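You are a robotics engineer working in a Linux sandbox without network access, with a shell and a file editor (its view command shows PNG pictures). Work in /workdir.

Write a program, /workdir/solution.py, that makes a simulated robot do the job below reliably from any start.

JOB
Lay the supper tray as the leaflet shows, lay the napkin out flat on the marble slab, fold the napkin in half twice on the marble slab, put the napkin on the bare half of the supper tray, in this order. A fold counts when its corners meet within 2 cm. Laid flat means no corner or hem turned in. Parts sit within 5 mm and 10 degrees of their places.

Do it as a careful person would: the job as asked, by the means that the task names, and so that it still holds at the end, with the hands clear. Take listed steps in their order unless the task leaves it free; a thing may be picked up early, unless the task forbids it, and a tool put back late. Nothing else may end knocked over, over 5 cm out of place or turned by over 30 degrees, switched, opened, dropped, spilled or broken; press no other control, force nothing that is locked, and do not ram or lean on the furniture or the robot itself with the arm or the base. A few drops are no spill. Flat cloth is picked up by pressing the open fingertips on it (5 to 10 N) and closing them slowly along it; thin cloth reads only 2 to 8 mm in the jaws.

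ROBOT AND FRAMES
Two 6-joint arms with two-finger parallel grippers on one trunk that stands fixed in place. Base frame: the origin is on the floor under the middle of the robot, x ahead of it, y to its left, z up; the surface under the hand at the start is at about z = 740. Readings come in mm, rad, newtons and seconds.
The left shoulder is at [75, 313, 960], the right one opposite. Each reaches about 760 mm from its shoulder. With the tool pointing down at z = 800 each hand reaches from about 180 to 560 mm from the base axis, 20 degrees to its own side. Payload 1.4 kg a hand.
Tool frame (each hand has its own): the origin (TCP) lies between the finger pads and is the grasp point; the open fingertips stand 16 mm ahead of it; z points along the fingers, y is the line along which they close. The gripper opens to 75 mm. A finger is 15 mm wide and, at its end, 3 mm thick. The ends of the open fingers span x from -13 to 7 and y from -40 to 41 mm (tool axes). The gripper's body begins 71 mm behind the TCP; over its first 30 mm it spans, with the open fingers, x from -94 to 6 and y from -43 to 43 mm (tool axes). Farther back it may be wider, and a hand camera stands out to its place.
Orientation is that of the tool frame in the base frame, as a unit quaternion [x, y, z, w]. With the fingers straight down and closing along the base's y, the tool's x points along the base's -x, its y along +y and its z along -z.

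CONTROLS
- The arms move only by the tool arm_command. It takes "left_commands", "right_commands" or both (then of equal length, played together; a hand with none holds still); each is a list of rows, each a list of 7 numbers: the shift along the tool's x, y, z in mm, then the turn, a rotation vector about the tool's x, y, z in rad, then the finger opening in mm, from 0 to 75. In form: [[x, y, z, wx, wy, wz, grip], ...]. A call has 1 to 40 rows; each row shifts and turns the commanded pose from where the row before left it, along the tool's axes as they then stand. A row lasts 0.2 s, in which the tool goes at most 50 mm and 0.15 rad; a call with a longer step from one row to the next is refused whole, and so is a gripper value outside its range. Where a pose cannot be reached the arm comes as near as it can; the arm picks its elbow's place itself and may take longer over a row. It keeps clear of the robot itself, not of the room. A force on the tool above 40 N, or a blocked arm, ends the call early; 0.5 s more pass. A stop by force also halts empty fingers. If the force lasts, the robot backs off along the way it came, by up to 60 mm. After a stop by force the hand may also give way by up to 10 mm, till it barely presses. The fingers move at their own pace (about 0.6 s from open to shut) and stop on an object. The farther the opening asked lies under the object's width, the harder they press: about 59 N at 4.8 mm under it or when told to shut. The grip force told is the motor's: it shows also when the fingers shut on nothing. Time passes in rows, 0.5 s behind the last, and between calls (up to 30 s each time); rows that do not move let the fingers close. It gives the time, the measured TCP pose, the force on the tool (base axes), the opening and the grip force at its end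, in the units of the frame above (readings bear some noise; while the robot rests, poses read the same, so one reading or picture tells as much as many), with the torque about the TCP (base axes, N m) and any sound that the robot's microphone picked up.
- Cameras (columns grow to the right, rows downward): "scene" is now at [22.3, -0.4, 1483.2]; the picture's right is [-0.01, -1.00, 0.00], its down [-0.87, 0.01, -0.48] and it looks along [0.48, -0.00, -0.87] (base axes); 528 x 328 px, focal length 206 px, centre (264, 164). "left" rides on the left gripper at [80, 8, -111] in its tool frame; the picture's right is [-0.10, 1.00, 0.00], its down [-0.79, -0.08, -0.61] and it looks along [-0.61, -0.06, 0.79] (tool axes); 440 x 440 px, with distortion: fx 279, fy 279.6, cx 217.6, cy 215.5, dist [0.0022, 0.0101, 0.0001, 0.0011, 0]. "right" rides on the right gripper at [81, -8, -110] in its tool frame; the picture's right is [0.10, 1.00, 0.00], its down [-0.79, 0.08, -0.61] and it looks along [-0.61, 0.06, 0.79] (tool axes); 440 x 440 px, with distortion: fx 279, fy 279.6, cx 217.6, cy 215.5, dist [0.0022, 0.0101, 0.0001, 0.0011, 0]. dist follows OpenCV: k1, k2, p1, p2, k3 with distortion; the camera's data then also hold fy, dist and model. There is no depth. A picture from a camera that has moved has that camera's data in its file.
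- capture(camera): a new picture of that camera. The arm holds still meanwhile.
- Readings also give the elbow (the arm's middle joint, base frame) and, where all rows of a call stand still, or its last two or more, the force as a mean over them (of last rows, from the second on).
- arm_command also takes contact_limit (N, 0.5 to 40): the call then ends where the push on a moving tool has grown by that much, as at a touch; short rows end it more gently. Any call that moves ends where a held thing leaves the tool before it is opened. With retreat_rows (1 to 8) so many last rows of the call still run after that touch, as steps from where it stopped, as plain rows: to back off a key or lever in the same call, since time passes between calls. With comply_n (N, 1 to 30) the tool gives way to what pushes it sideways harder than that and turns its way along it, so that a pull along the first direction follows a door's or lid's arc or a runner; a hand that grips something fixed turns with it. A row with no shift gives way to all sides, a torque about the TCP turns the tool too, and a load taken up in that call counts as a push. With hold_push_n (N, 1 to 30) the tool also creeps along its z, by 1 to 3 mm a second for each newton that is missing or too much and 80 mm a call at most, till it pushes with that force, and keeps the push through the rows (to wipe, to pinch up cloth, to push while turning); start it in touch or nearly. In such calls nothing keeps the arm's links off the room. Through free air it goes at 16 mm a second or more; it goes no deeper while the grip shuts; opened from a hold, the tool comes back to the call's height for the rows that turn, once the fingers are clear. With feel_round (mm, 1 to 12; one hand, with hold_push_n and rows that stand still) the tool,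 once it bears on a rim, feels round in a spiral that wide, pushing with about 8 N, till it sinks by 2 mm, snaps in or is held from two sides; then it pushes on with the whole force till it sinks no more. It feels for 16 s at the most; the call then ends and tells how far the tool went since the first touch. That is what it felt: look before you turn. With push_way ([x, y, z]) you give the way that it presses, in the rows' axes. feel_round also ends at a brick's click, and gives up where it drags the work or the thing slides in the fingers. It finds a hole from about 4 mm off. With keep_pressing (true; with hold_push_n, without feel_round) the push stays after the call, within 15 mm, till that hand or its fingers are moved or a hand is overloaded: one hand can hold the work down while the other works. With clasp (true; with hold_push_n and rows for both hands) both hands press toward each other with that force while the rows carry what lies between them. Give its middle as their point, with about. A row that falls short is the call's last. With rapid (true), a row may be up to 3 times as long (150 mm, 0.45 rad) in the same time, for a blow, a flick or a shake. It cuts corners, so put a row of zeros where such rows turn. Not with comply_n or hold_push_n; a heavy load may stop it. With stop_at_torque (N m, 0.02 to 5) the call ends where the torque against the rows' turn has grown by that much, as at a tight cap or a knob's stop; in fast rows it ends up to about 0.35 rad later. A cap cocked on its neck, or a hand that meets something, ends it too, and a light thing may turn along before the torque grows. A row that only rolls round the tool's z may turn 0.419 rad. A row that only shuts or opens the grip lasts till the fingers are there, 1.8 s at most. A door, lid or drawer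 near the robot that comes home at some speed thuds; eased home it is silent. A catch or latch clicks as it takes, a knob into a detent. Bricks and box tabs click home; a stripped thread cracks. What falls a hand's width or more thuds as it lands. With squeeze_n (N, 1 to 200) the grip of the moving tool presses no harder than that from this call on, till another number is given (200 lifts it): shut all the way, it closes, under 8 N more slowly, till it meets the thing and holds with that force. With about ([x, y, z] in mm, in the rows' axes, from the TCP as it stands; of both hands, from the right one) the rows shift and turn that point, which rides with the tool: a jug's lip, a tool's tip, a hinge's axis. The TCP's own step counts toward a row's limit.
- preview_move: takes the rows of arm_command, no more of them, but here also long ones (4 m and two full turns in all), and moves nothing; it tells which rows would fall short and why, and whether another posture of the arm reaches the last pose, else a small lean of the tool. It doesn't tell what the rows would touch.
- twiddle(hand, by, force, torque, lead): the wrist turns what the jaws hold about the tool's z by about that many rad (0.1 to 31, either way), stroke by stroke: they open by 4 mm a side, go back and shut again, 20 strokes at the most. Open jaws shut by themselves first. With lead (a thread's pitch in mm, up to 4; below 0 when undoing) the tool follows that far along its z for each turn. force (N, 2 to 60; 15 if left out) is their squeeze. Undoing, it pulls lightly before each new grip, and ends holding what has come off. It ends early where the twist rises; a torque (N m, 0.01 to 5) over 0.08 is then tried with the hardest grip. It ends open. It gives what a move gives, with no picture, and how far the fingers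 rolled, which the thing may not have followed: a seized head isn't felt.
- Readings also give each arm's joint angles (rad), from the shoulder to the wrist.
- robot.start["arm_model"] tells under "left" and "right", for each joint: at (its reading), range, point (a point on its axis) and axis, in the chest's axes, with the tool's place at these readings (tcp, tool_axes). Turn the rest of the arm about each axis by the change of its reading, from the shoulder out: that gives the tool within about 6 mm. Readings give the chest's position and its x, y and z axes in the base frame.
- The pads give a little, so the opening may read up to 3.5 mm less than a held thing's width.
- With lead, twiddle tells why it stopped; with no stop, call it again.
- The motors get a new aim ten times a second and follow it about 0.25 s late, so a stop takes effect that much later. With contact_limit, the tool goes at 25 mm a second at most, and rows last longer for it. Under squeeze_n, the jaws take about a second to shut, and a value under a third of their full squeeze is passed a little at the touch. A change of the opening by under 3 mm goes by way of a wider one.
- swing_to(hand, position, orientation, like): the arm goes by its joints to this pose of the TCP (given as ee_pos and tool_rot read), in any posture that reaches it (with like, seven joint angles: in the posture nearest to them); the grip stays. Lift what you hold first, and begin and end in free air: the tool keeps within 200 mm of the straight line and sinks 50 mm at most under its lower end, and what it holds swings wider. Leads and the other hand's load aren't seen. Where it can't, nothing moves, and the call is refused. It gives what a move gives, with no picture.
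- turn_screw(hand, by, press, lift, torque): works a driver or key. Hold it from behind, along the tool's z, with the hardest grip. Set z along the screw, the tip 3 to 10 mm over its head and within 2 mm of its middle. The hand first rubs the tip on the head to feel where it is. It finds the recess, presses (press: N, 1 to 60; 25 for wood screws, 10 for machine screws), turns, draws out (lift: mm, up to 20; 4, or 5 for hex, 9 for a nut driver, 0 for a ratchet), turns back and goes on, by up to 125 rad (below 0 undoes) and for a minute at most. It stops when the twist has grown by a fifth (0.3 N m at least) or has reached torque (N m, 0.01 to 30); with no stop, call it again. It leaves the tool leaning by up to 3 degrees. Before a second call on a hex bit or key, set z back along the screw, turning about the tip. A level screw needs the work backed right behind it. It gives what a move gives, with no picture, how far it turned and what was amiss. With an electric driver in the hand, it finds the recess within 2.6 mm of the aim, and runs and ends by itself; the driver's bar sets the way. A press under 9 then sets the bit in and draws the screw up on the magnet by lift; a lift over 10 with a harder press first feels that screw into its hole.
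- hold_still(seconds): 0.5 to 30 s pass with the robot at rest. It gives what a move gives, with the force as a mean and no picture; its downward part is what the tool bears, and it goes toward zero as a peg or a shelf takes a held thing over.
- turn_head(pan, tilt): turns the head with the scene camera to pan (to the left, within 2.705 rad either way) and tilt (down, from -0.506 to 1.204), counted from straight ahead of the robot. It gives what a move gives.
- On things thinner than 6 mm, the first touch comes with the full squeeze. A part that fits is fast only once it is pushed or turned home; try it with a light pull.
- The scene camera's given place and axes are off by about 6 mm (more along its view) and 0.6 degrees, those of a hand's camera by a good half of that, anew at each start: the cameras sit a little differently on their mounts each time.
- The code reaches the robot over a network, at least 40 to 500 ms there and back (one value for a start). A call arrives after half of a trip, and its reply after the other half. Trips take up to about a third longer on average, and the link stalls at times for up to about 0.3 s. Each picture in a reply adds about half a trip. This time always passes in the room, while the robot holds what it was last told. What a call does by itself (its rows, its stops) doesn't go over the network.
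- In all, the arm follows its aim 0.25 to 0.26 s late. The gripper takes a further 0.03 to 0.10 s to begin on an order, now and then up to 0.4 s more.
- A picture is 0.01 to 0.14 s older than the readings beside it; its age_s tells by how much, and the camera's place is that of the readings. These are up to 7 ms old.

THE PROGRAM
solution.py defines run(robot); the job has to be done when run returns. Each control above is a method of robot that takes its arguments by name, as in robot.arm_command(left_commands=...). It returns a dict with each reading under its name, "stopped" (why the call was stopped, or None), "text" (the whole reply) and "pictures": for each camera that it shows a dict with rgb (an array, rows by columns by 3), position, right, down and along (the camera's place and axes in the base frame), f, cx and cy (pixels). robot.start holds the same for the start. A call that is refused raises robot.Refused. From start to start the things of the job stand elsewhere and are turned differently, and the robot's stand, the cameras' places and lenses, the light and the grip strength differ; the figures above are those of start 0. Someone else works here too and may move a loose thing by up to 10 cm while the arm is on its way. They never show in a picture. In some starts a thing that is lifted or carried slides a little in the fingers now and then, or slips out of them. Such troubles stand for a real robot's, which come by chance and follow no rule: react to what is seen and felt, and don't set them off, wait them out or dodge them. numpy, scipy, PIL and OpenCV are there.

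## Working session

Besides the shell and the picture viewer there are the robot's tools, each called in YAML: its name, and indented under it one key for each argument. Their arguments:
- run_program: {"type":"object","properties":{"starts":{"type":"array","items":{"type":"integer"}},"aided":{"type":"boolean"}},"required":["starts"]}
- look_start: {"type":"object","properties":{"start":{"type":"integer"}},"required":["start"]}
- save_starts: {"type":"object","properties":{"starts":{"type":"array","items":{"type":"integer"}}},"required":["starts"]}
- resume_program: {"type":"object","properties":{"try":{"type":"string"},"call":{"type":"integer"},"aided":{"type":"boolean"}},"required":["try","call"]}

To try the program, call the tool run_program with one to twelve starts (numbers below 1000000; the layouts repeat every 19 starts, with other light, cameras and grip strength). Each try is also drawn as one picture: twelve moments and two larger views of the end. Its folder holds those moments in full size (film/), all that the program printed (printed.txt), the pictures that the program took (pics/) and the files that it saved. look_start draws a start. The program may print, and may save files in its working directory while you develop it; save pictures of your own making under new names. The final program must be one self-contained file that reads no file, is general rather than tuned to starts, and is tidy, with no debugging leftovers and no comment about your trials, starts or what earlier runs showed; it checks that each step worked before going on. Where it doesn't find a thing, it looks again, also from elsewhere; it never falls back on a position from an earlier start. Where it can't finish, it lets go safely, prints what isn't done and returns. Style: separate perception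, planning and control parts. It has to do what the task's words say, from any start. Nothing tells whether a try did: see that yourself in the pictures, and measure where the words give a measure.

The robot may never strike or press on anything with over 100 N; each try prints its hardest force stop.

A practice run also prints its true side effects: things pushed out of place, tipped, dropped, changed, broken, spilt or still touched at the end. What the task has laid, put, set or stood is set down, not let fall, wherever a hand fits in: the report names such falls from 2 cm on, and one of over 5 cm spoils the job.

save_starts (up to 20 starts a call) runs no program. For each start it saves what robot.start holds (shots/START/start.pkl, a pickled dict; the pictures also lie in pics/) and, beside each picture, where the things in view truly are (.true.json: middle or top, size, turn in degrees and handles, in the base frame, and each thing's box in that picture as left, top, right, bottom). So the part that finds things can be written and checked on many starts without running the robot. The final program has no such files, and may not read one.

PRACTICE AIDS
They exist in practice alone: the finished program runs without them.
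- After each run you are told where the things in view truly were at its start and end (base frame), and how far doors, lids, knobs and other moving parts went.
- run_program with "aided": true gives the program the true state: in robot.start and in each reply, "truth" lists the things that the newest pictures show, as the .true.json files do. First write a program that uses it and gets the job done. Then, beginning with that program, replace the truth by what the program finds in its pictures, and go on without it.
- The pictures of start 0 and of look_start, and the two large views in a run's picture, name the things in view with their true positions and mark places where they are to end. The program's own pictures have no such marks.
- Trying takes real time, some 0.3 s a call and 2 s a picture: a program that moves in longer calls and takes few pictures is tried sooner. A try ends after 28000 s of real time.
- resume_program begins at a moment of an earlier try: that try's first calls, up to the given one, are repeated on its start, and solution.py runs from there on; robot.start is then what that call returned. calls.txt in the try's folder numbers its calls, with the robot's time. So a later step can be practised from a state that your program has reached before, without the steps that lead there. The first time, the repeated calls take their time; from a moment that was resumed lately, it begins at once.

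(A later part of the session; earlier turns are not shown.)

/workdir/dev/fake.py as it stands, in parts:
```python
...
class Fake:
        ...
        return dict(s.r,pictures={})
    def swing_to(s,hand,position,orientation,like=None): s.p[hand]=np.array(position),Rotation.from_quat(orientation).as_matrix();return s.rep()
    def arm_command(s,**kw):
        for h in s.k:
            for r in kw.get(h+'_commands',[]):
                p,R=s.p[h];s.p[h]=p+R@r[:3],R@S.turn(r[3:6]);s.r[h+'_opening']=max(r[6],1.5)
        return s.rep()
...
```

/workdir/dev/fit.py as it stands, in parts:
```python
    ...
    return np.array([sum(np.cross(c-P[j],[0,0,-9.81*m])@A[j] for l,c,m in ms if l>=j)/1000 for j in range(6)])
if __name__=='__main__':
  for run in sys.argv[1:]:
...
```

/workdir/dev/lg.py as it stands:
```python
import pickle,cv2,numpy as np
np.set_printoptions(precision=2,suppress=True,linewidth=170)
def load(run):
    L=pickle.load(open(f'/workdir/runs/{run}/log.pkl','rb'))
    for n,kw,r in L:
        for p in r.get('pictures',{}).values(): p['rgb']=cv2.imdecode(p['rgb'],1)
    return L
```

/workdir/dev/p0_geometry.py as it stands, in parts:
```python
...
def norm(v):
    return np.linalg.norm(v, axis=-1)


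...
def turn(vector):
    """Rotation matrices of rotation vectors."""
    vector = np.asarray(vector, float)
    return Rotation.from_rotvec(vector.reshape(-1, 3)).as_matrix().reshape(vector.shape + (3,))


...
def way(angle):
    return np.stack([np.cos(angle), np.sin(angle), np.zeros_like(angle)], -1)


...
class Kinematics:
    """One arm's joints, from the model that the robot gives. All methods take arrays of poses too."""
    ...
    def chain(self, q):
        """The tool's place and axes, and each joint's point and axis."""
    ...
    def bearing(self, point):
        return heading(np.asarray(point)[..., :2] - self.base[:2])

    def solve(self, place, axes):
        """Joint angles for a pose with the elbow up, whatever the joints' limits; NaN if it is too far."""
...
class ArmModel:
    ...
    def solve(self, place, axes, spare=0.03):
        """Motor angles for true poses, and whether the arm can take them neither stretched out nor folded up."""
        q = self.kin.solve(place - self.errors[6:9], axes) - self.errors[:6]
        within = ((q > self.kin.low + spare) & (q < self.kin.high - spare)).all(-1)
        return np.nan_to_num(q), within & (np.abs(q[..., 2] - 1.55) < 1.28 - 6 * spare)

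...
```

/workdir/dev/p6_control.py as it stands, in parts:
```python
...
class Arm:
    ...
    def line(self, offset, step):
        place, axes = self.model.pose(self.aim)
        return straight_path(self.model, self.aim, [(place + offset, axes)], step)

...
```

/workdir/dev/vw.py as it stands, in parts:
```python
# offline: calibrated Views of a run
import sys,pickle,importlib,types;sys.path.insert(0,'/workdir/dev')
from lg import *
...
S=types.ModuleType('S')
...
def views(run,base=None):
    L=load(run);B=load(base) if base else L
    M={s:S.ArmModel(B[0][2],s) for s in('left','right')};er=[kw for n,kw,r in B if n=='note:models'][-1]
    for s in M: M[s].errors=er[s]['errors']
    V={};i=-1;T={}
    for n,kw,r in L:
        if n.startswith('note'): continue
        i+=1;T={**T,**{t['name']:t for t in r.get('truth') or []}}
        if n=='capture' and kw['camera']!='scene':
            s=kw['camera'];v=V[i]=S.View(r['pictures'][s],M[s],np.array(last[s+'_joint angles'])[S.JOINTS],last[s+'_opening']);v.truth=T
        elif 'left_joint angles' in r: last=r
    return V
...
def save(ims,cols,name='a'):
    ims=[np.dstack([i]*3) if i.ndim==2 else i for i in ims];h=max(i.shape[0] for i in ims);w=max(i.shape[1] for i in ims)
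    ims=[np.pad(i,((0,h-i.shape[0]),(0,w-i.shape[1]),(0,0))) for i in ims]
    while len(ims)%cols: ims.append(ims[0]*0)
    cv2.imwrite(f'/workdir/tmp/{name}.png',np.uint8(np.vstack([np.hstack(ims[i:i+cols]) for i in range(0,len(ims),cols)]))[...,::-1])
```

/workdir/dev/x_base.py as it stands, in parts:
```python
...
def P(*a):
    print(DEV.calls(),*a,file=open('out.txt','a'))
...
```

```bash
cd /workdir
cat > dev/lag.py <<'E'
import sys;sys.path.insert(0,'/workdir/dev')
from vw import *
import pickle
from scipy.spatial.transform import Rotation
def calls(run):
    L=pickle.load(open(f'/workdir/runs/{run}/log.pkl','rb'));K={s:S.Kinematics(L[0][2],s) for s in('left','right')};C={s:None for s in K};last=L[0][2];out=[];i=-1
    for n,kw,r in L:
        if n.startswith('note'): continue
        i+=1
        if n=='swing_to': C[kw['hand']]=np.array(kw['position']),Rotation.from_quat(kw['orientation']).as_matrix()
        if n=='arm_command':
            for s in K:
                if s+'_commands' in kw and C[s] is not None:
                    qs=[]
                    for row in kw[s+'_commands']:
                        p,R=C[s];C[s]=p+R@row[:3],R@S.turn(row[3:6]);qs.append(K[s].solve(*C[s]))
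                    if 'text' in r: C[s]=None;continue
                    out.append(dict(i=i,side=s,cmd=np.array(qs),q0=np.array(last[s+'_joint angles'])[S.JOINTS],q1=np.array(r[s+'_joint angles'])[S.JOINTS],op=r[s+'_opening'],kin=K[s]))
        if 'left_joint angles' in r: last=r
    return out
if __name__=='__main__':
    ims=[]
    for run in sys.argv[1:]:
        D=calls(run)
        for side in('left','right'):
            for j in range(6):
                im=np.full((200,260,3),255,'u1');cv2.putText(im,f'{run[9:]} {side} j{j}',(2,12),0,.4,(0,0,0))
                for y in(-2,-1,0,1,2): cv2.line(im,(0,100-40*y),(260,100-40*y),(210,210,210))
                for d in D:
                    if d['side']!=side or len(d['cmd'])<5 or .3<d['op']<12: continue
                    c=d['cmd'][:,j];v=c[-3]-c[-4];lead=c[-2]-c[-1];p=d['kin'].chain(d['q1'])
                    if abs(lead)<.005 or v*lead<=0 or abs(d['q1'][j]-d['q0'][j])<.015 or p[0][2]<765: continue
                    r=S.norm(p[2][4,:2]-d['kin'].base[:2]);col=(255,0,0) if abs(v)>.04 else (0,160,0) if abs(v)>.012 else (0,0,255)
                    cv2.circle(im,(int((r-100)/2),int(100-40*np.degrees(c[-2]-d['q1'][j]))),2,col,-1 if lead>0 else 1)
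                ims.append(im)
    save(ims,6)
E
python3 dev/lag.py 025_start2 025_start14 025_start32
```

```text
(no output)
```

View /workdir/tmp/a.png

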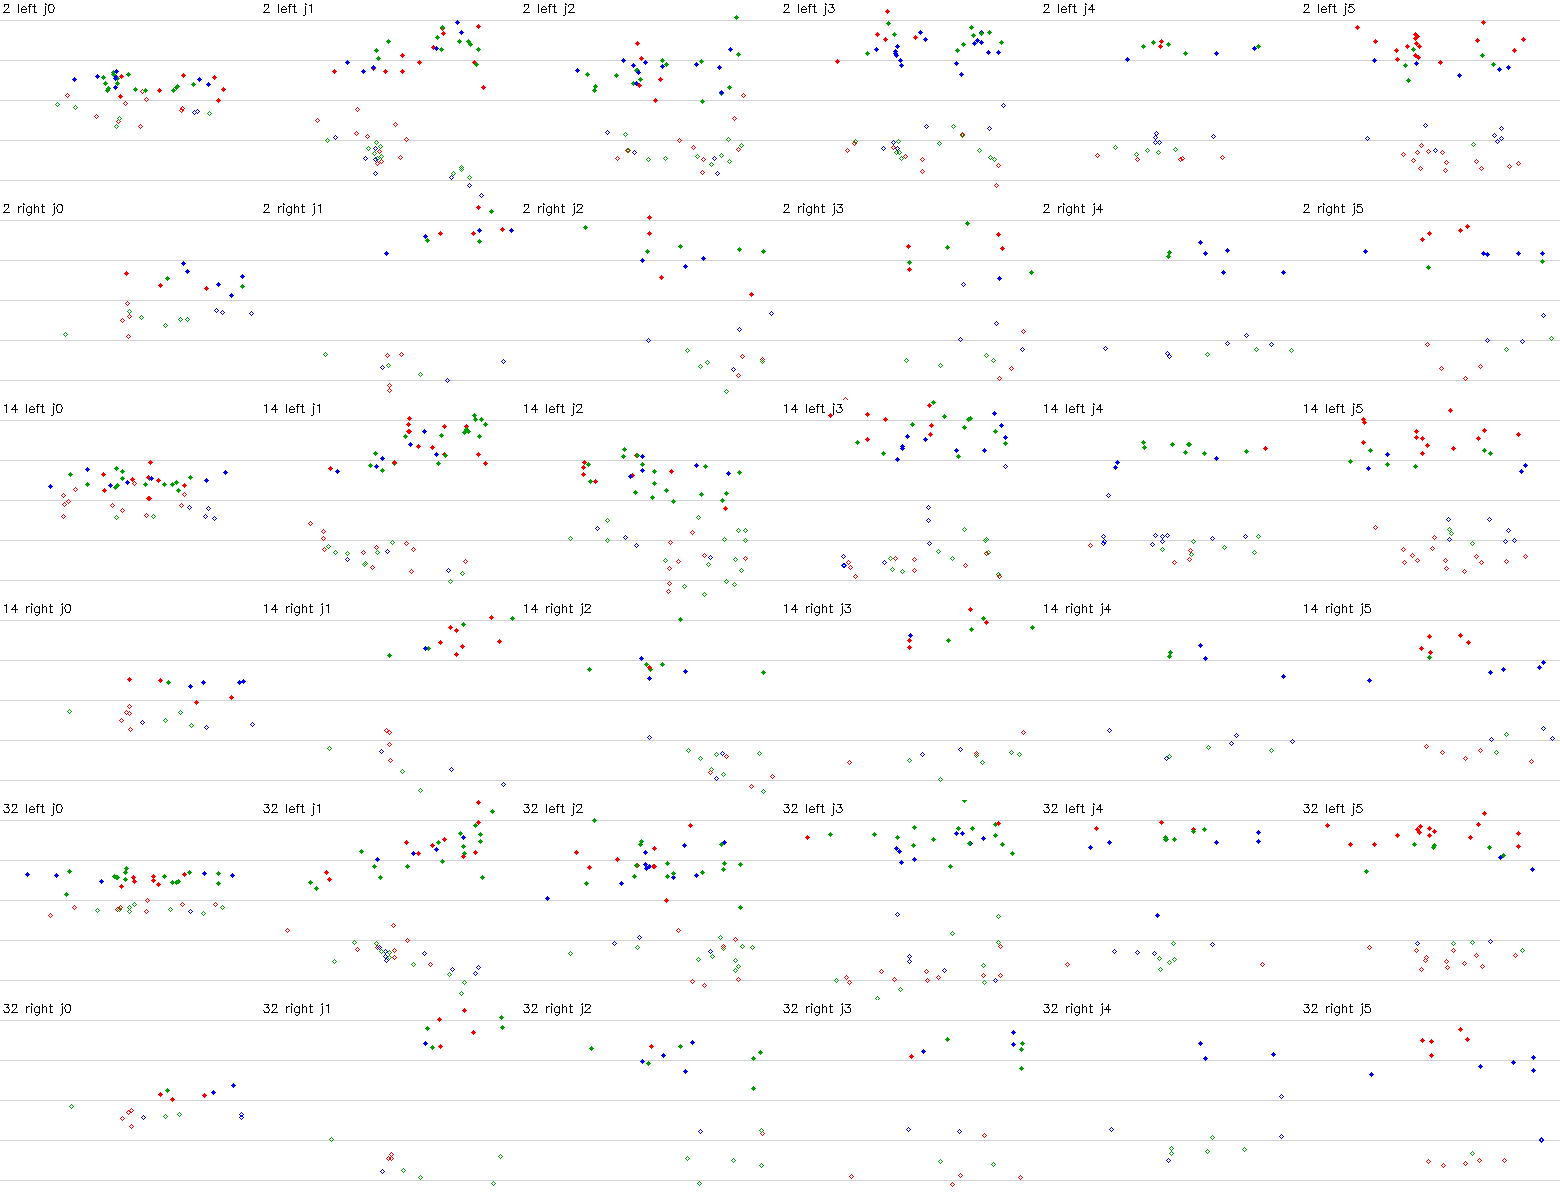

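```bash
cd /workdir && cat > tmp/g.py <<'E'
import sys;sys.path.insert(0,'/workdir/dev')
from lag import *
R=[[] for _ in range(6)]
for gi,s in enumerate((2,3,7,8,10,13,14,17,26,29,32,33)):
    for d in calls(f'025_start{s}')+(calls(f'024_start{s}') if s in(2,3,7,8,10,13,14,17,29) else []):
        if len(d['cmd'])<5 or .3<d['op']<12: continue
        p=d['kin'].chain(d['q1'])
        if p[0][2]<765: continue
        rad=S.way(d['kin'].bearing(p[2][4]));P=p[2];com=p[0]+p[1]@[-35,0,-110]
        lev=[(x-P[1])@rad/300 for x in(P[2],P[3],com)]
        for j in range(6):
            c=d['cmd'][:,j];v=c[-3]-c[-4];lead=c[-2]-c[-1]
            if abs(lead)<.005 or v*lead<=0 or abs(d['q1'][j]-d['q0'][j])<.02 or abs(c[-3]-c[max(-9,-len(c))])<.03: continue
            R[j].append([np.degrees(c[-2]-d['q1'][j]),np.sign(lead),np.degrees(v),*lev,d['q1'][j],gi*2+(d['side']=='left')])
for j in range(6):
    y,s,v,e,w,c,q,g=np.array(R[j]).T
    l={1:[e,w-e,c-w],2:[w-e,c-w],3:[c-w]}.get(j,[])
    A=np.c_[tuple([s,v,1+0*s]+[s*x for x in l]+l)];k=np.linalg.lstsq(A,y,rcond=None)[0];r=y-A@k
    f=np.abs(A[:,[0]+list(range(3,3+len(l)))]@k[[0]+list(range(3,3+len(l)))]);r2=r.copy();ks=[]
    for u in set(g):
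        m=g==u;B=np.c_[(s*f)[m],f[m]];ks.append(np.linalg.lstsq(B,r[m],rcond=None)[0]);r2[m]-=B@ks[-1]
    fr=np.arange(2,400,.5);pw=[sum(abs((r2[g==u]*np.exp(1j*n*q[g==u])).sum())**2/(g==u).sum() for u in set(g))*2/(r2**2).sum() for n in fr]
    print(j,len(y),k,'res %.2f per-arm %.2f'%(r.std(),r2.std()),np.std(ks,0),'cog',fr[np.argmax(pw)],round(max(pw),2),round(np.median(pw),2))
E
python3 tmp/g.py
```

```text
0 1125 [ 0.51 -0.05  0.01] res 0.23 per-arm 0.21 [0.11 0.18] cog 113.5 0.09 0.05
1 1317 [ 0.78 -0.03 -0.3   1.06  0.46  0.77 -0.2   0.16  0.42] res 0.35 per-arm 0.31 [0.06 0.07] cog 161.0 0.07 0.04
2 1310 [ 0.44  0.03 -0.21  0.76  0.4   0.04 -0.13] res 0.51 per-arm 0.47 [0.09 0.16] cog 81.0 0.08 0.04
3 1163 [ 1.24  0.13  0.07 -0.06 -0.13] res 0.44 per-arm 0.41 [0.11 0.08] cog 109.5 0.08 0.04
4 580 [1.17 0.1  0.02] res 0.21 per-arm 0.17 [0.1  0.05] cog 35.5 0.24 0.14
5 1082 [ 0.98  0.09 -0.01] res 0.26 per-arm 0.24 [0.07 0.08] cog 327.0 0.08 0.04
```

```bash
cd /workdir && ls && ls dev runs | head -100 && wc -l dev/*.py
```

```text
__pycache__
b.sh
dev
mont.py
pics
runs
shots
solution.py
start0
tab.py
tmp
dev:
ba.py
devlog.py
fake.py
fit.py
fit2.py
fl.py
kin0.py
lag.py
lg.py
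ov.py
oz.py
p0_geometry.py
p1_views.py
p3_napkin.py
p4_planning.py
p5_clothplan.py
p6_control.py
p7_hands.py
p9_cloth.py
pv.py
stiff.py
vw.py
x_base.py
x_cal.py
x_close.py
x_cloth.py
x_clothlib.py
x_lib2.py
x_pin.py
x_prev.py

runs:
002_start1
003_start0
004_start0
004_start11
004_start12
004_start6
006_start11
006_start15
007_start10
007_start14
008_start10
008_start3
009_start10
009_start3
010_start10
010_start3
011_start10
011_start4
011_start9
012_start10
012_start13
012_start14
012_start17
012_start27
012_start29
012_start32
012_start36
012_start7
012_start8
013_start10
014_start10
015_start10
016_start10
017_start10
017_start13
017_start17
017_start27
017_start29
017_start32
017_start7
017_start8
018_start17
019_start17
020_start17
021_start17
022_start10
023_start10
023_start13
023_start14
023_start17
023_start2
023_start21
023_start22
023_start27
023_start29
023_start3
023_start7
023_start8
024_start10
024_start13
024_start14
024_start17
024_start2
024_start21
024_start22
024_start27
024_start29
    79 dev/ba.py
    29 dev/devlog.py
    35 dev/fake.py
    41 dev/fit.py
    24 dev/fit2.py
    11 dev/fl.py
    52 dev/kin0.py
    36 dev/lag.py
     7 dev/lg.py
    16 dev/ov.py
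    19 dev/oz.py
   248 dev/p0_geometry.py
   218 dev/p1_views.py
    81 dev/p3_napkin.py
   123 dev/p4_planning.py
    91 dev/p5_clothplan.py
   132 dev/p6_control.py
   108 dev/p7_hands.py
   149 dev/p9_cloth.py
    14 dev/pv.py
    41 dev/stiff.py
    24 dev/vw.py
    45 dev/x_base.py
    45 dev/x_cal.py
    19 dev/x_close.py
    80 dev/x_cloth.py
    75 dev/x_clothlib.py
    56 dev/x_lib2.py
    40 dev/x_pin.py
     6 dev/x_prev.py
  1944 total
```

```bash
cd /workdir && cat dev/p0_geometry.py dev/p1_views.py
```

```text
"""Lays the supper tray, then flattens the napkin, folds it twice and puts it on the tray.

Parts: geometry, perception, planning, control and the job. Lengths are in mm, angles in rad."""

import cv2
import numpy as np
from scipy import ndimage
from scipy.optimize import least_squares
from scipy.sparse.csgraph import dijkstra
from scipy.spatial.transform import Rotation

# ======================================================================================
# Geometry
# ======================================================================================

TABLE_Z = 740.0
JOINTS = [0, 1, 3, 4, 5, 6]          # the third of the seven readings is no joint
UP = np.array([0.0, 0.0, 1.0])


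class Trouble(Exception):
    """A step could not be done as planned."""


def norm(v):
    return np.linalg.norm(v, axis=-1)


def unit(v):
    return np.asarray(v, float) / np.maximum(norm(v), 1e-9)[..., None]


def turn(vector):
    """Rotation matrices of rotation vectors."""
    vector = np.asarray(vector, float)
    return Rotation.from_rotvec(vector.reshape(-1, 3)).as_matrix().reshape(vector.shape + (3,))


def turn_vector(matrix):
    return Rotation.from_matrix(matrix.reshape(-1, 3, 3)).as_rotvec().reshape(matrix.shape[:-1])


def about(axis, angle):
    return turn(np.asarray(angle, float)[..., None] * axis)


def apply(matrix, vector):
    return (matrix @ np.asarray(vector, float)[..., None])[..., 0]


def wrap(angle, period=2 * np.pi):
    return (angle + period / 2) % period - period / 2


def heading(v):
    return np.arctan2(np.asarray(v)[..., 1], np.asarray(v)[..., 0])


def way(angle):
    return np.stack([np.cos(angle), np.sin(angle), np.zeros_like(angle)], -1)


def at_height(point, z):
    return np.stack(np.broadcast_arrays(np.asarray(point)[..., 0], np.asarray(point)[..., 1], z), -1).astype(float)


def combinations(*ranges):
    return [grid.ravel() for grid in np.meshgrid(*ranges, indexing="ij")]


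def tool_axes(yaw, tilt=0.0):
    """Fingers down, the hand's back toward the heading yaw, the tips swung that way by tilt."""
    return about(UP, yaw) @ about([0, 1, 0], np.pi - np.asarray(tilt))


def camera_axes(picture):
    return turn(turn_vector(np.array([picture["right"], picture["down"], picture["along"]]).T))


class Kinematics:
    """One arm's joints, from the model that the robot gives. All methods take arrays of poses too."""

    MARGIN = 0.09
    LEVEL = np.array([0, 0, np.pi / 2, 0, np.pi / 2, 0])    # the posture with the tool pointing along x

    def __init__(self, start, side):
        model = start["arm_model"][side]
        chest, origin = np.array(start["chest axes"]).T, np.array(start["chest position"])
        self.at = np.array(model["at"])[JOINTS]
        limits = np.array(model["range"])[JOINTS]
        self.low, self.high = limits[:, 0] + self.MARGIN, limits[:, 1] - self.MARGIN
        self.points = np.array(model["point"])[JOINTS] @ chest.T + origin
        self.axes = unit(np.array(model["axis"])[JOINTS] @ chest.T)
        self.tcp = chest @ model["tcp"] + origin
        self.tool = turn(turn_vector(chest @ np.array(model["tool_axes"]).T))
        self.base = self.points[0]
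        self.level = self.chain(self.LEVEL)

    def chain(self, q):
        """The tool's place and axes, and each joint's point and axis."""
        steps = about(self.axes, q - self.at)
        rot, shift, points, axes = np.eye(3) + 0 * steps[..., 0, :, :], 0.0, [], []
        for joint, (point, axis) in enumerate(zip(self.points, self.axes)):
            points.append(rot @ point + shift)
            axes.append(rot @ axis)
            rot = rot @ steps[..., joint, :, :]
            shift = points[-1] - rot @ point
        return rot @ self.tcp + shift, rot @ self.tool, np.stack(points, -2), np.stack(axes, -2)

    def pose(self, q):
        return self.chain(q)[:2]

    def bearing(self, point):
        return heading(np.asarray(point)[..., :2] - self.base[:2])

    def solve(self, place, axes):
        """Joint angles for a pose with the elbow up, whatever the joints' limits; NaN if it is too far."""
        tcp, tool, points, joint_axes = self.level
        wrist0 = at_height(points[4], points[5, 2])
        wrist = place + axes @ (tool.T @ (wrist0 - tcp))
        yaw = self.bearing(wrist) - self.bearing(wrist0)
        rest = about(UP, -yaw) @ axes @ tool.T
        pitch = np.arctan2(-rest[..., 2, 0], rest[..., 0, 0])
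        swing = np.arcsin(np.clip(rest[..., 1, 0], -1, 1))
        roll = np.arctan2(-rest[..., 1, 2], rest[..., 1, 1])
        shoulder, elbow, bend, end0, end = [norm(p[..., :2] - self.base[:2]) - 1j * p[..., 2]
                                            for p in (*points[1:4], wrist0, wrist)]
        upper, fore = elbow - shoulder, bend - elbow
        span = end - (end0 - bend) * np.exp(1j * pitch) - shoulder
        with np.errstate(invalid="ignore"):
            lift = np.arccos((abs(upper) ** 2 + abs(span) ** 2 - abs(fore) ** 2) / (2 * abs(upper * span)))
        first = np.angle(span / upper) - lift
        second = np.angle((span - upper * np.exp(1j * np.nan_to_num(first))) / fore)
        return self.LEVEL + np.stack([yaw * joint_axes[0, 2], wrap(first), wrap(second - first), wrap(pitch - second),
                                      swing * joint_axes[4, 2], roll * joint_axes[5, 0]], -1)


class ArmModel:
    """Where a hand and its camera truly are at given motor angles.

    The 15 errors are joint offsets, a shift of the base, and a shift and a turn of the camera."""

    SPREAD = np.r_[np.radians([0.6, 0.4, 0.4, 3, 3, 3]), 20, 20, 8, 3.5, 3.5, 3.5, np.radians([0.25] * 3)]
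    BACKLASH = np.radians([0.2, 0.08, 0.05, 0.09, 0.14, 0.1])

    def __init__(self, start, side):
        self.side, self.kin = side, Kinematics(start, side)
        picture = start["pictures"][side]
        self.mount_place = self.kin.tool.T @ (picture["position"] - self.kin.tcp)
        self.mount_axes = self.kin.tool.T @ camera_axes(picture)
        self.errors = np.zeros(15)

    def pose(self, q):
        place, axes = self.kin.pose(q + self.errors[:6])
        return place + self.errors[6:9], axes

    def solve(self, place, axes, spare=0.03):
        """Motor angles for true poses, and whether the arm can take them neither stretched out nor folded up."""
        q = self.kin.solve(place - self.errors[6:9], axes) - self.errors[:6]
        within = ((q > self.kin.low + spare) & (q < self.kin.high - spare)).all(-1)
        return np.nan_to_num(q), within & (np.abs(q[..., 2] - 1.55) < 1.28 - 6 * spare)

    def mount(self):
        return self.mount_place + self.errors[9:12], turn(self.errors[12:]) @ self.mount_axes

    def camera(self, q):
        (place, axes), (offset, mount) = self.pose(q), self.mount()
        return place + axes @ offset, axes @ mount

    def camera_jacobian(self, q):
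        """Shift and turn of the camera for a change of each error."""
        place, axes, points, joint_axes = self.kin.chain(q + self.errors[:6])
        jac = np.zeros((6, 15))
        jac[:3, :6] = np.cross(joint_axes, place + axes @ self.mount()[0] - points).T
        jac[3:, :6], jac[:3, 6:9], jac[:3, 9:12], jac[3:, 12:] = joint_axes.T, np.eye(3), axes, axes
        return jac

    def balls(self, q, opening, true=True):
        """Middles and radii of balls that fill the fingers, the hand and the arm: truly, or as the robot reads them."""
        place, axes, points, joint_axes = self.kin.chain(q + true * self.errors[:6])
        hand = hand_balls(opening, self.mount_place[1])
        shoulder, elbow, bend, wrist = np.moveaxis(points[..., 1:5, :], -2, 0)
        outward = joint_axes[..., 4, :] * self.kin.level[3][4, 2]
        links = [(wrist + 15 * outward, 42), (bend, 42)]
        links += [(bend + (elbow - bend) * t, 48) for t in (0.25, 0.5, 0.75, 1)]
        links += [(elbow + (shoulder - elbow) * t, 42) for t in (0.2, 0.4, 0.6, 0.8, 1)]
        links += [(points[..., 0, :], 45)]
        middles = np.concatenate([place[..., None, :] + hand[:, :3] @ np.swapaxes(axes, -1, -2),
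                                  np.stack([link[0] for link in links], -2)], -2)
        return middles + true * self.errors[6:9], np.r_[hand[:, 3], [link[1] for link in links]]


FINGERTIP = np.array([6.5, 1.7, 15.5])      # the shut +y finger's end as the hand's camera sees it
TIPS = np.array([2.0, 0.0, 16.0])           # the point between the fingertips
FINGER_SECTIONS = [(16, -3, 7, 2.5), (-16, -26, 8, 6.5), (-53, -70, 8, 23), (-70, -90, 8, 25)]  # z, x from, x to, thickness
FINGER_BALLS, HAND_BALLS, UPPER_ARM_BALLS = slice(0, 30), slice(0, 45), slice(-6, None)


def hand_balls(opening, camera_y):
    """Rows of x, y, z and radius in tool axes."""
    finger = [(4.5, 13.5, 2.5), (-1, 13.5, 2.5), (4, 4, 3), (-8, 4, 3), (4, -7, 3.5), (-15, -7, 3.5), (3, -19, 4.5),
              (-10, -19, 4.5), (-24, -19, 4.5), (0, -35, 8), (-18, -35, 8), (-37, -35, 8), (-4, -59, 14), (-40, -59, 14),
              (-78, -61, 14)]
    balls = [(x, side * (opening / 2 + r - 0.7), z, r) for x, z, r in finger for side in (-1, 1)]
    balls += [(x, y, -76, 15) for x in (-10, -44, -78) for y in (-34, 0, 34)]
    balls += [(-44, 0, -105, 34), (-44, 0, -135, 33), (-44, 0, -166, 35), (10, 0, -120, 10), (45, 0, -120, 10),
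              (88, camera_y, -120, 21)]
    return np.array(balls, float)


def hand_hulls(opening):
    """Convex pieces of the gripper in tool axes: two for each finger, then the body."""
    hulls = []
    for side in (-1, 1):
        for pair in zip(FINGER_SECTIONS, FINGER_SECTIONS[1:]):
            hulls.append([[x, side * (opening / 2 + y), z] for z, x0, x1, thick in pair
                          for x in (x0, x1) for y in (0, thick)])
    hulls.append([[x, y, z] for x in (-92, -12) for y in (-48, 48) for z in (-62, -100)])
    hulls.append([[x, y + opening / 2, z] for x in (-12, 8) for y in (-37, 26) for z in (-62, -75)])
    return [np.array(h, float) for h in hulls]


class Box:
    def __init__(self, middle, half, axes=np.eye(3)):
        self.middle, self.half, self.axes = np.asarray(middle, float), np.asarray(half, float), axes

    def distance(self, points):
        beyond = np.abs((points - self.middle) @ self.axes) - self.half
        return norm(np.maximum(beyond, 0)) + np.minimum(beyond.max(-1), 0)


class Cylinder:
    def __init__(self, foot, axis, length, radius):
        self.middle, self.axis, self.half = foot + axis * length / 2, axis, np.array([length / 2, radius])

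    def distance(self, points):
        along = (points - self.middle) @ self.axis
        beyond = np.stack([np.abs(along), norm(points - self.middle - along[..., None] * self.axis)], -1) - self.half
        return norm(np.maximum(beyond, 0)) + np.minimum(beyond.max(-1), 0)


class Balls:
    def __init__(self, middles, radii):
        self.middles, self.radii = middles, radii

    def distance(self, points):
        squares = (points ** 2).sum(-1)[..., None] - 2 * points @ self.middles.T + (self.middles ** 2).sum(-1)
        return (np.sqrt(np.abs(squares)) - self.radii).min(-1)


# ======================================================================================
# Perception: pictures and calibration
# ======================================================================================

class Grid:
    """A level raster; rows run along x, columns along y."""

    def __init__(self, low, high, step=1.0):
        self.low, self.step = np.asarray(low, float)[:2], step
        self.shape = tuple(np.ceil((np.asarray(high)[:2] - self.low) / step).astype(int))

    def points(self, z=TABLE_Z):
        x, y = np.indices(self.shape) * self.step + self.low[:, None, None]
        return np.stack([x, y, np.full(self.shape, z)], -1)

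    def place(self, pixels):
        return np.asarray(pixels, float)[..., ::-1] * self.step + self.low

    def pixel(self, places):
        return ((np.asarray(places)[..., :2] - self.low) / self.step)[..., ::-1]


def sample(image, pixels, outside=0):
    """The image's values at pixels of any shape."""
    flat = np.asarray(pixels, np.float32).reshape(-1, 2)
    padded = np.resize(flat, (len(flat) // 512 + 1, 512, 2))
    values = cv2.remap(image, padded, None, cv2.INTER_LINEAR, borderValue=(outside,) * 4)
    return values.reshape(-1, *image.shape[2:])[:len(flat)].reshape(np.shape(pixels)[:-1] + image.shape[2:])


def disc(radius):
    return cv2.getStructuringElement(cv2.MORPH_ELLIPSE, (2 * int(radius) + 1,) * 2)


def blur(image, sigma):
    return cv2.GaussianBlur(np.asarray(image, np.float32), (0, 0), sigma)


class View:
    """A hand camera's picture and where it was taken from."""

    def __init__(self, picture, model, q, opening):
        self.rgb = np.ascontiguousarray(picture["rgb"])
        self.matrix = np.array([[picture["f"], 0, picture["cx"]],
                                [0, picture.get("fy", picture["f"]), picture["cy"]], [0, 0, 1]])
        self.dist = np.array(picture.get("dist", np.zeros(5)), float)
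        self.model, self.q, self.opening = model, q, opening
        self.slack = np.zeros(6)
        self.locate()
        self.logs = np.log(blur(self.rgb, 0.7) + 6)
        self.redness = self.logs @ np.float32([1, -2, 1])   # hardly changed by the light's warmth

    def locate(self):
        self.tool = self.model.pose(self.q + self.slack)
        self.place, self.axes = self.model.camera(self.q + self.slack)

    def project(self, points):
        return self.pixels((np.asarray(points) - self.place) @ self.axes)

    def pixels(self, local):
        depth = np.maximum(local[..., 2], 1.0)
        x, y = local[..., 0] / depth, local[..., 1] / depth
        k1, k2, p1, p2 = self.dist[:4]
        r2 = x * x + y * y
        near = r2 < 4
        radial = 1 + near * (k1 * r2 + k2 * r2 * r2)
        u = x * radial + near * (2 * p1 * x * y + p2 * (r2 + 2 * x * x))
        v = y * radial + near * (p1 * (r2 + 2 * y * y) + 2 * p2 * x * y)
        return np.stack([u, v], -1) * self.matrix.diagonal()[:2] + self.matrix[:2, 2]

    def local_rays(self, pixels):
        flat = cv2.undistortPoints(np.array(pixels, float).reshape(-1, 1, 2), self.matrix, self.dist)
        return np.c_[flat.reshape(-1, 2), np.ones(len(flat))].reshape(np.shape(pixels)[:-1] + (3,))

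    def on_level(self, pixels, z=TABLE_Z):
        rays = self.local_rays(pixels) @ self.axes.T
        return self.place + rays * ((z - self.place[2]) / np.minimum(rays[..., 2:], -1e-3))

    def free(self, margin=2):
        """1 where the picture shows something else than the own gripper."""
        mask = np.zeros(self.rgb.shape[:2], np.uint8)
        for hull in hand_hulls(self.opening):
            pixels = self.project(hull @ self.tool[1].T + self.tool[0])
            cv2.fillConvexPoly(mask, cv2.convexHull(np.int32(np.round(pixels))), 1)
        return 1 - cv2.dilate(mask, disc(margin))


def mosaic(views, points, layer):
    """A layer's values at the points, each from the view that sees it best, and which points are seen at all."""
    values, best = 0.0, np.zeros(points.shape[:-1])
    for view in views:
        pixels, rays = view.project(points), view.place - points
        merit = (sample(np.float32(view.free(8)), pixels) > 0.99) * rays[..., 2] ** 2 / norm(rays) ** 3
        more = sample(layer(view), pixels)
        values = np.where((merit > best).reshape(best.shape + (1,) * (more.ndim - best.ndim)), more, values)
        best = np.maximum(best, merit)
    return values, best > 0


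def find_fingertips(views):
    """Pixels of the two open fingertips: the fingers stay dark while the background changes."""
    zoom = 4
    bright = np.max([blur(v.rgb[..., 0], 0.6) for v in views], 0)
    view, tips = views[0], []
    for side in (-1, 1):
        tip = (FINGERTIP + [0, view.opening / 2, 0]) * [1, side, 1]
        left, top = np.int32(view.project(view.tool[0] + view.tool[1] @ tip)) - 30
        patch = cv2.resize(bright[top:top + 80, left:left + 60], None, fx=zoom, fy=zoom, interpolation=cv2.INTER_CUBIC)
        labels, _ = ndimage.label(patch < (np.percentile(patch, 4) + np.percentile(patch, 65)) / 2)
        rows, columns = np.nonzero(labels == np.bincount(labels[-1], minlength=2)[1:].argmax() + 1)
        if len(rows) > 1000 and rows.min() > 0:
            pixel = np.array([columns[rows < rows.min() + 10].mean() + 0.5, rows.min()]) / zoom - 0.5
            tips.append((tip, view.local_rays(pixel + [left, top])))
    return tips


class Calibration:
    """Finds both arms' errors from the table's texture in overlapping pictures, and from the fingertips."""

    SLACK = np.radians([0.12, 0.08, 0.08, 0.15, 0.15, 0.15])

    def __init__(self, models):
        self.models, self.views, self.tips = list(models), [], {}
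        self.features, self.pairs, self.rays = [], [], []
        self.sift = cv2.SIFT_create(1200, contrastThreshold=0.01)

    def add(self, view):
        middle = view.on_level([220, 130])
        grid = Grid(np.maximum(middle[:2] - 380, [150, -2000]), np.minimum(middle[:2] + 380, [800, 2000]))
        if min(grid.shape) < 100:
            return
        points = grid.points()
        pixels = view.project(points)
        smooth = blur(view.rgb, 1.5)
        red = (smooth[..., 0] > 1.9 * smooth[..., 1]) & (smooth[..., 2] > 0.55 * smooth[..., 1])
        usable = view.free(16) & (cv2.dilate(np.uint8(red | (smooth.max(2) < 50)), disc(7)) == 0)
        mask = (sample(usable, pixels) > 0) & (np.linalg.norm(points - view.place, axis=2) < 2 * (view.place[2] - TABLE_Z))
        grey = sample(cv2.cvtColor(view.rgb, cv2.COLOR_RGB2GRAY), pixels)
        keys, codes = self.sift.detectAndCompute(grey, cv2.erode(np.uint8(mask), disc(5)))
        if len(keys) < 20:
            return
        places = grid.place([k.pt for k in keys])
        rays = view.local_rays(view.project(np.c_[places, np.full(len(places), TABLE_Z)]))
        for index, (other_places, other_rays, other_codes) in enumerate(self.features):
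            found = np.array([(a.queryIdx, a.trainIdx) for a, b in cv2.BFMatcher().knnMatch(codes, other_codes, k=2)
                              if a.distance < 0.78 * b.distance
                              and np.abs(places[a.queryIdx] - other_places[a.trainIdx]).max() < 110])
            if len(found) >= 12:
                _, good = cv2.findHomography(places[found[:, 0]], other_places[found[:, 1]], cv2.RANSAC, 1.6)
                found = found[good.ravel() > 0]
            if len(found) >= 12:
                for a, b in found[::len(found) // 50 + 1]:
                    self.pairs.append((len(self.views), index))
                    self.rays.append((rays[a], other_rays[b]))
        self.views.append(view)
        self.features.append((places, rays, codes))

    def solve(self, scales=(30, 15, 8, 4, 2, 1.2, 0.8, 0.6, 0.6, 0.6)):
        """Refines the errors; gives the median mismatch in pixels."""
        pairs, rays = np.array(self.pairs), np.array(self.rays)
        spread = np.concatenate([ArmModel.SPREAD] * 2 + [self.SLACK] * len(self.views))
        for scale in scales:
            state = np.concatenate([m.errors for m in self.models] + [v.slack for v in self.views])
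            miss, jac = self._match_terms(pairs, rays)
            weight = np.repeat(1 / (1 + (miss ** 2).sum(1) / scale ** 2), 2) / 0.6
            rows, misses = [jac * weight[:, None], np.diag(1 / spread)], [miss.ravel() * weight, state / spread]
            for index, model in enumerate(self.models):
                own, own_jac = numeric_jacobian(lambda errors: self._own_terms(model, errors), model.errors,
                                                1e-3 * ArmModel.SPREAD)
                rows.append(np.pad(own_jac, ((0, 0), (15 * index, len(state) - 15 * index - 15))))
                misses.append(own)
            rows = np.vstack(rows)
            state = state - np.linalg.solve(rows.T @ rows, rows.T @ np.concatenate(misses))
            for model, errors in zip(self.models, state[:30].reshape(2, 15)):
                model.errors = errors
            for view, slack in zip(self.views, state[30:].reshape(-1, 6)):
                view.slack = slack
                view.locate()
        return float(np.median(np.linalg.norm(miss, axis=1)))

    def _match_terms(self, pairs, rays):
        """How far apart the two rays of each match meet the table, and the derivatives of that."""
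        count = len(self.views)
        chain = np.zeros((count, 6, 30 + 6 * count))
        for index, view in enumerate(self.views):
            first, camera = 15 * self.models.index(view.model), view.model.camera_jacobian(view.q)
            chain[index, :, first:first + 15] = camera
            chain[index, :, 30 + 6 * index:36 + 6 * index] = camera[:, :6]
        origins = np.array([v.place for v in self.views])[pairs]
        ways = np.einsum("nkij,nkj->nki", np.array([v.axes for v in self.views])[pairs], rays)
        reach = ways * (TABLE_Z - origins[..., 2:]) / ways[..., 2:]
        flatten = np.eye(3)[:2] - (ways[..., :2] / ways[..., 2:])[..., None] * UP
        local = np.concatenate([flatten, np.cross(reach[:, :, None], flatten)], -1)
        pixel = ((reach ** 2).sum(2) / -reach[..., 2]).mean(1) / self.views[0].matrix[0, 0]
        jac = np.zeros((len(pairs), 2, count, 6))
        jac[np.arange(len(pairs)), :, pairs[:, 0]] = local[:, 0]
        jac[np.arange(len(pairs)), :, pairs[:, 1]] = -local[:, 1]
        hits = (origins + reach)[..., :2]
        jac = (jac / pixel[:, None, None, None]).reshape(-1, 6 * count) @ chain.reshape(6 * count, -1)
        return (hits[:, 0] - hits[:, 1]) / pixel[:, None], jac

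    def _own_terms(self, model, errors):
        """The fingertips show where they should, and the hand is near its reading at the start."""
        kept, model.errors = model.errors, errors
        terms = [(model.pose(model.kin.at)[0] - model.kin.tcp) / 5.0]
        place, axes = model.mount()
        for tip, ray in self.tips.get(model.side, []):
            local = (tip - place) @ axes
            terms.append((local[:2] / local[2] - ray[:2]) / 0.002)
        model.errors = kept
        return np.concatenate(terms)


def numeric_jacobian(function, x, steps):
    value = function(x)
    return value, np.array([(function(x + d) - value) / s for d, s in zip(np.diag(steps), steps)]).T
```

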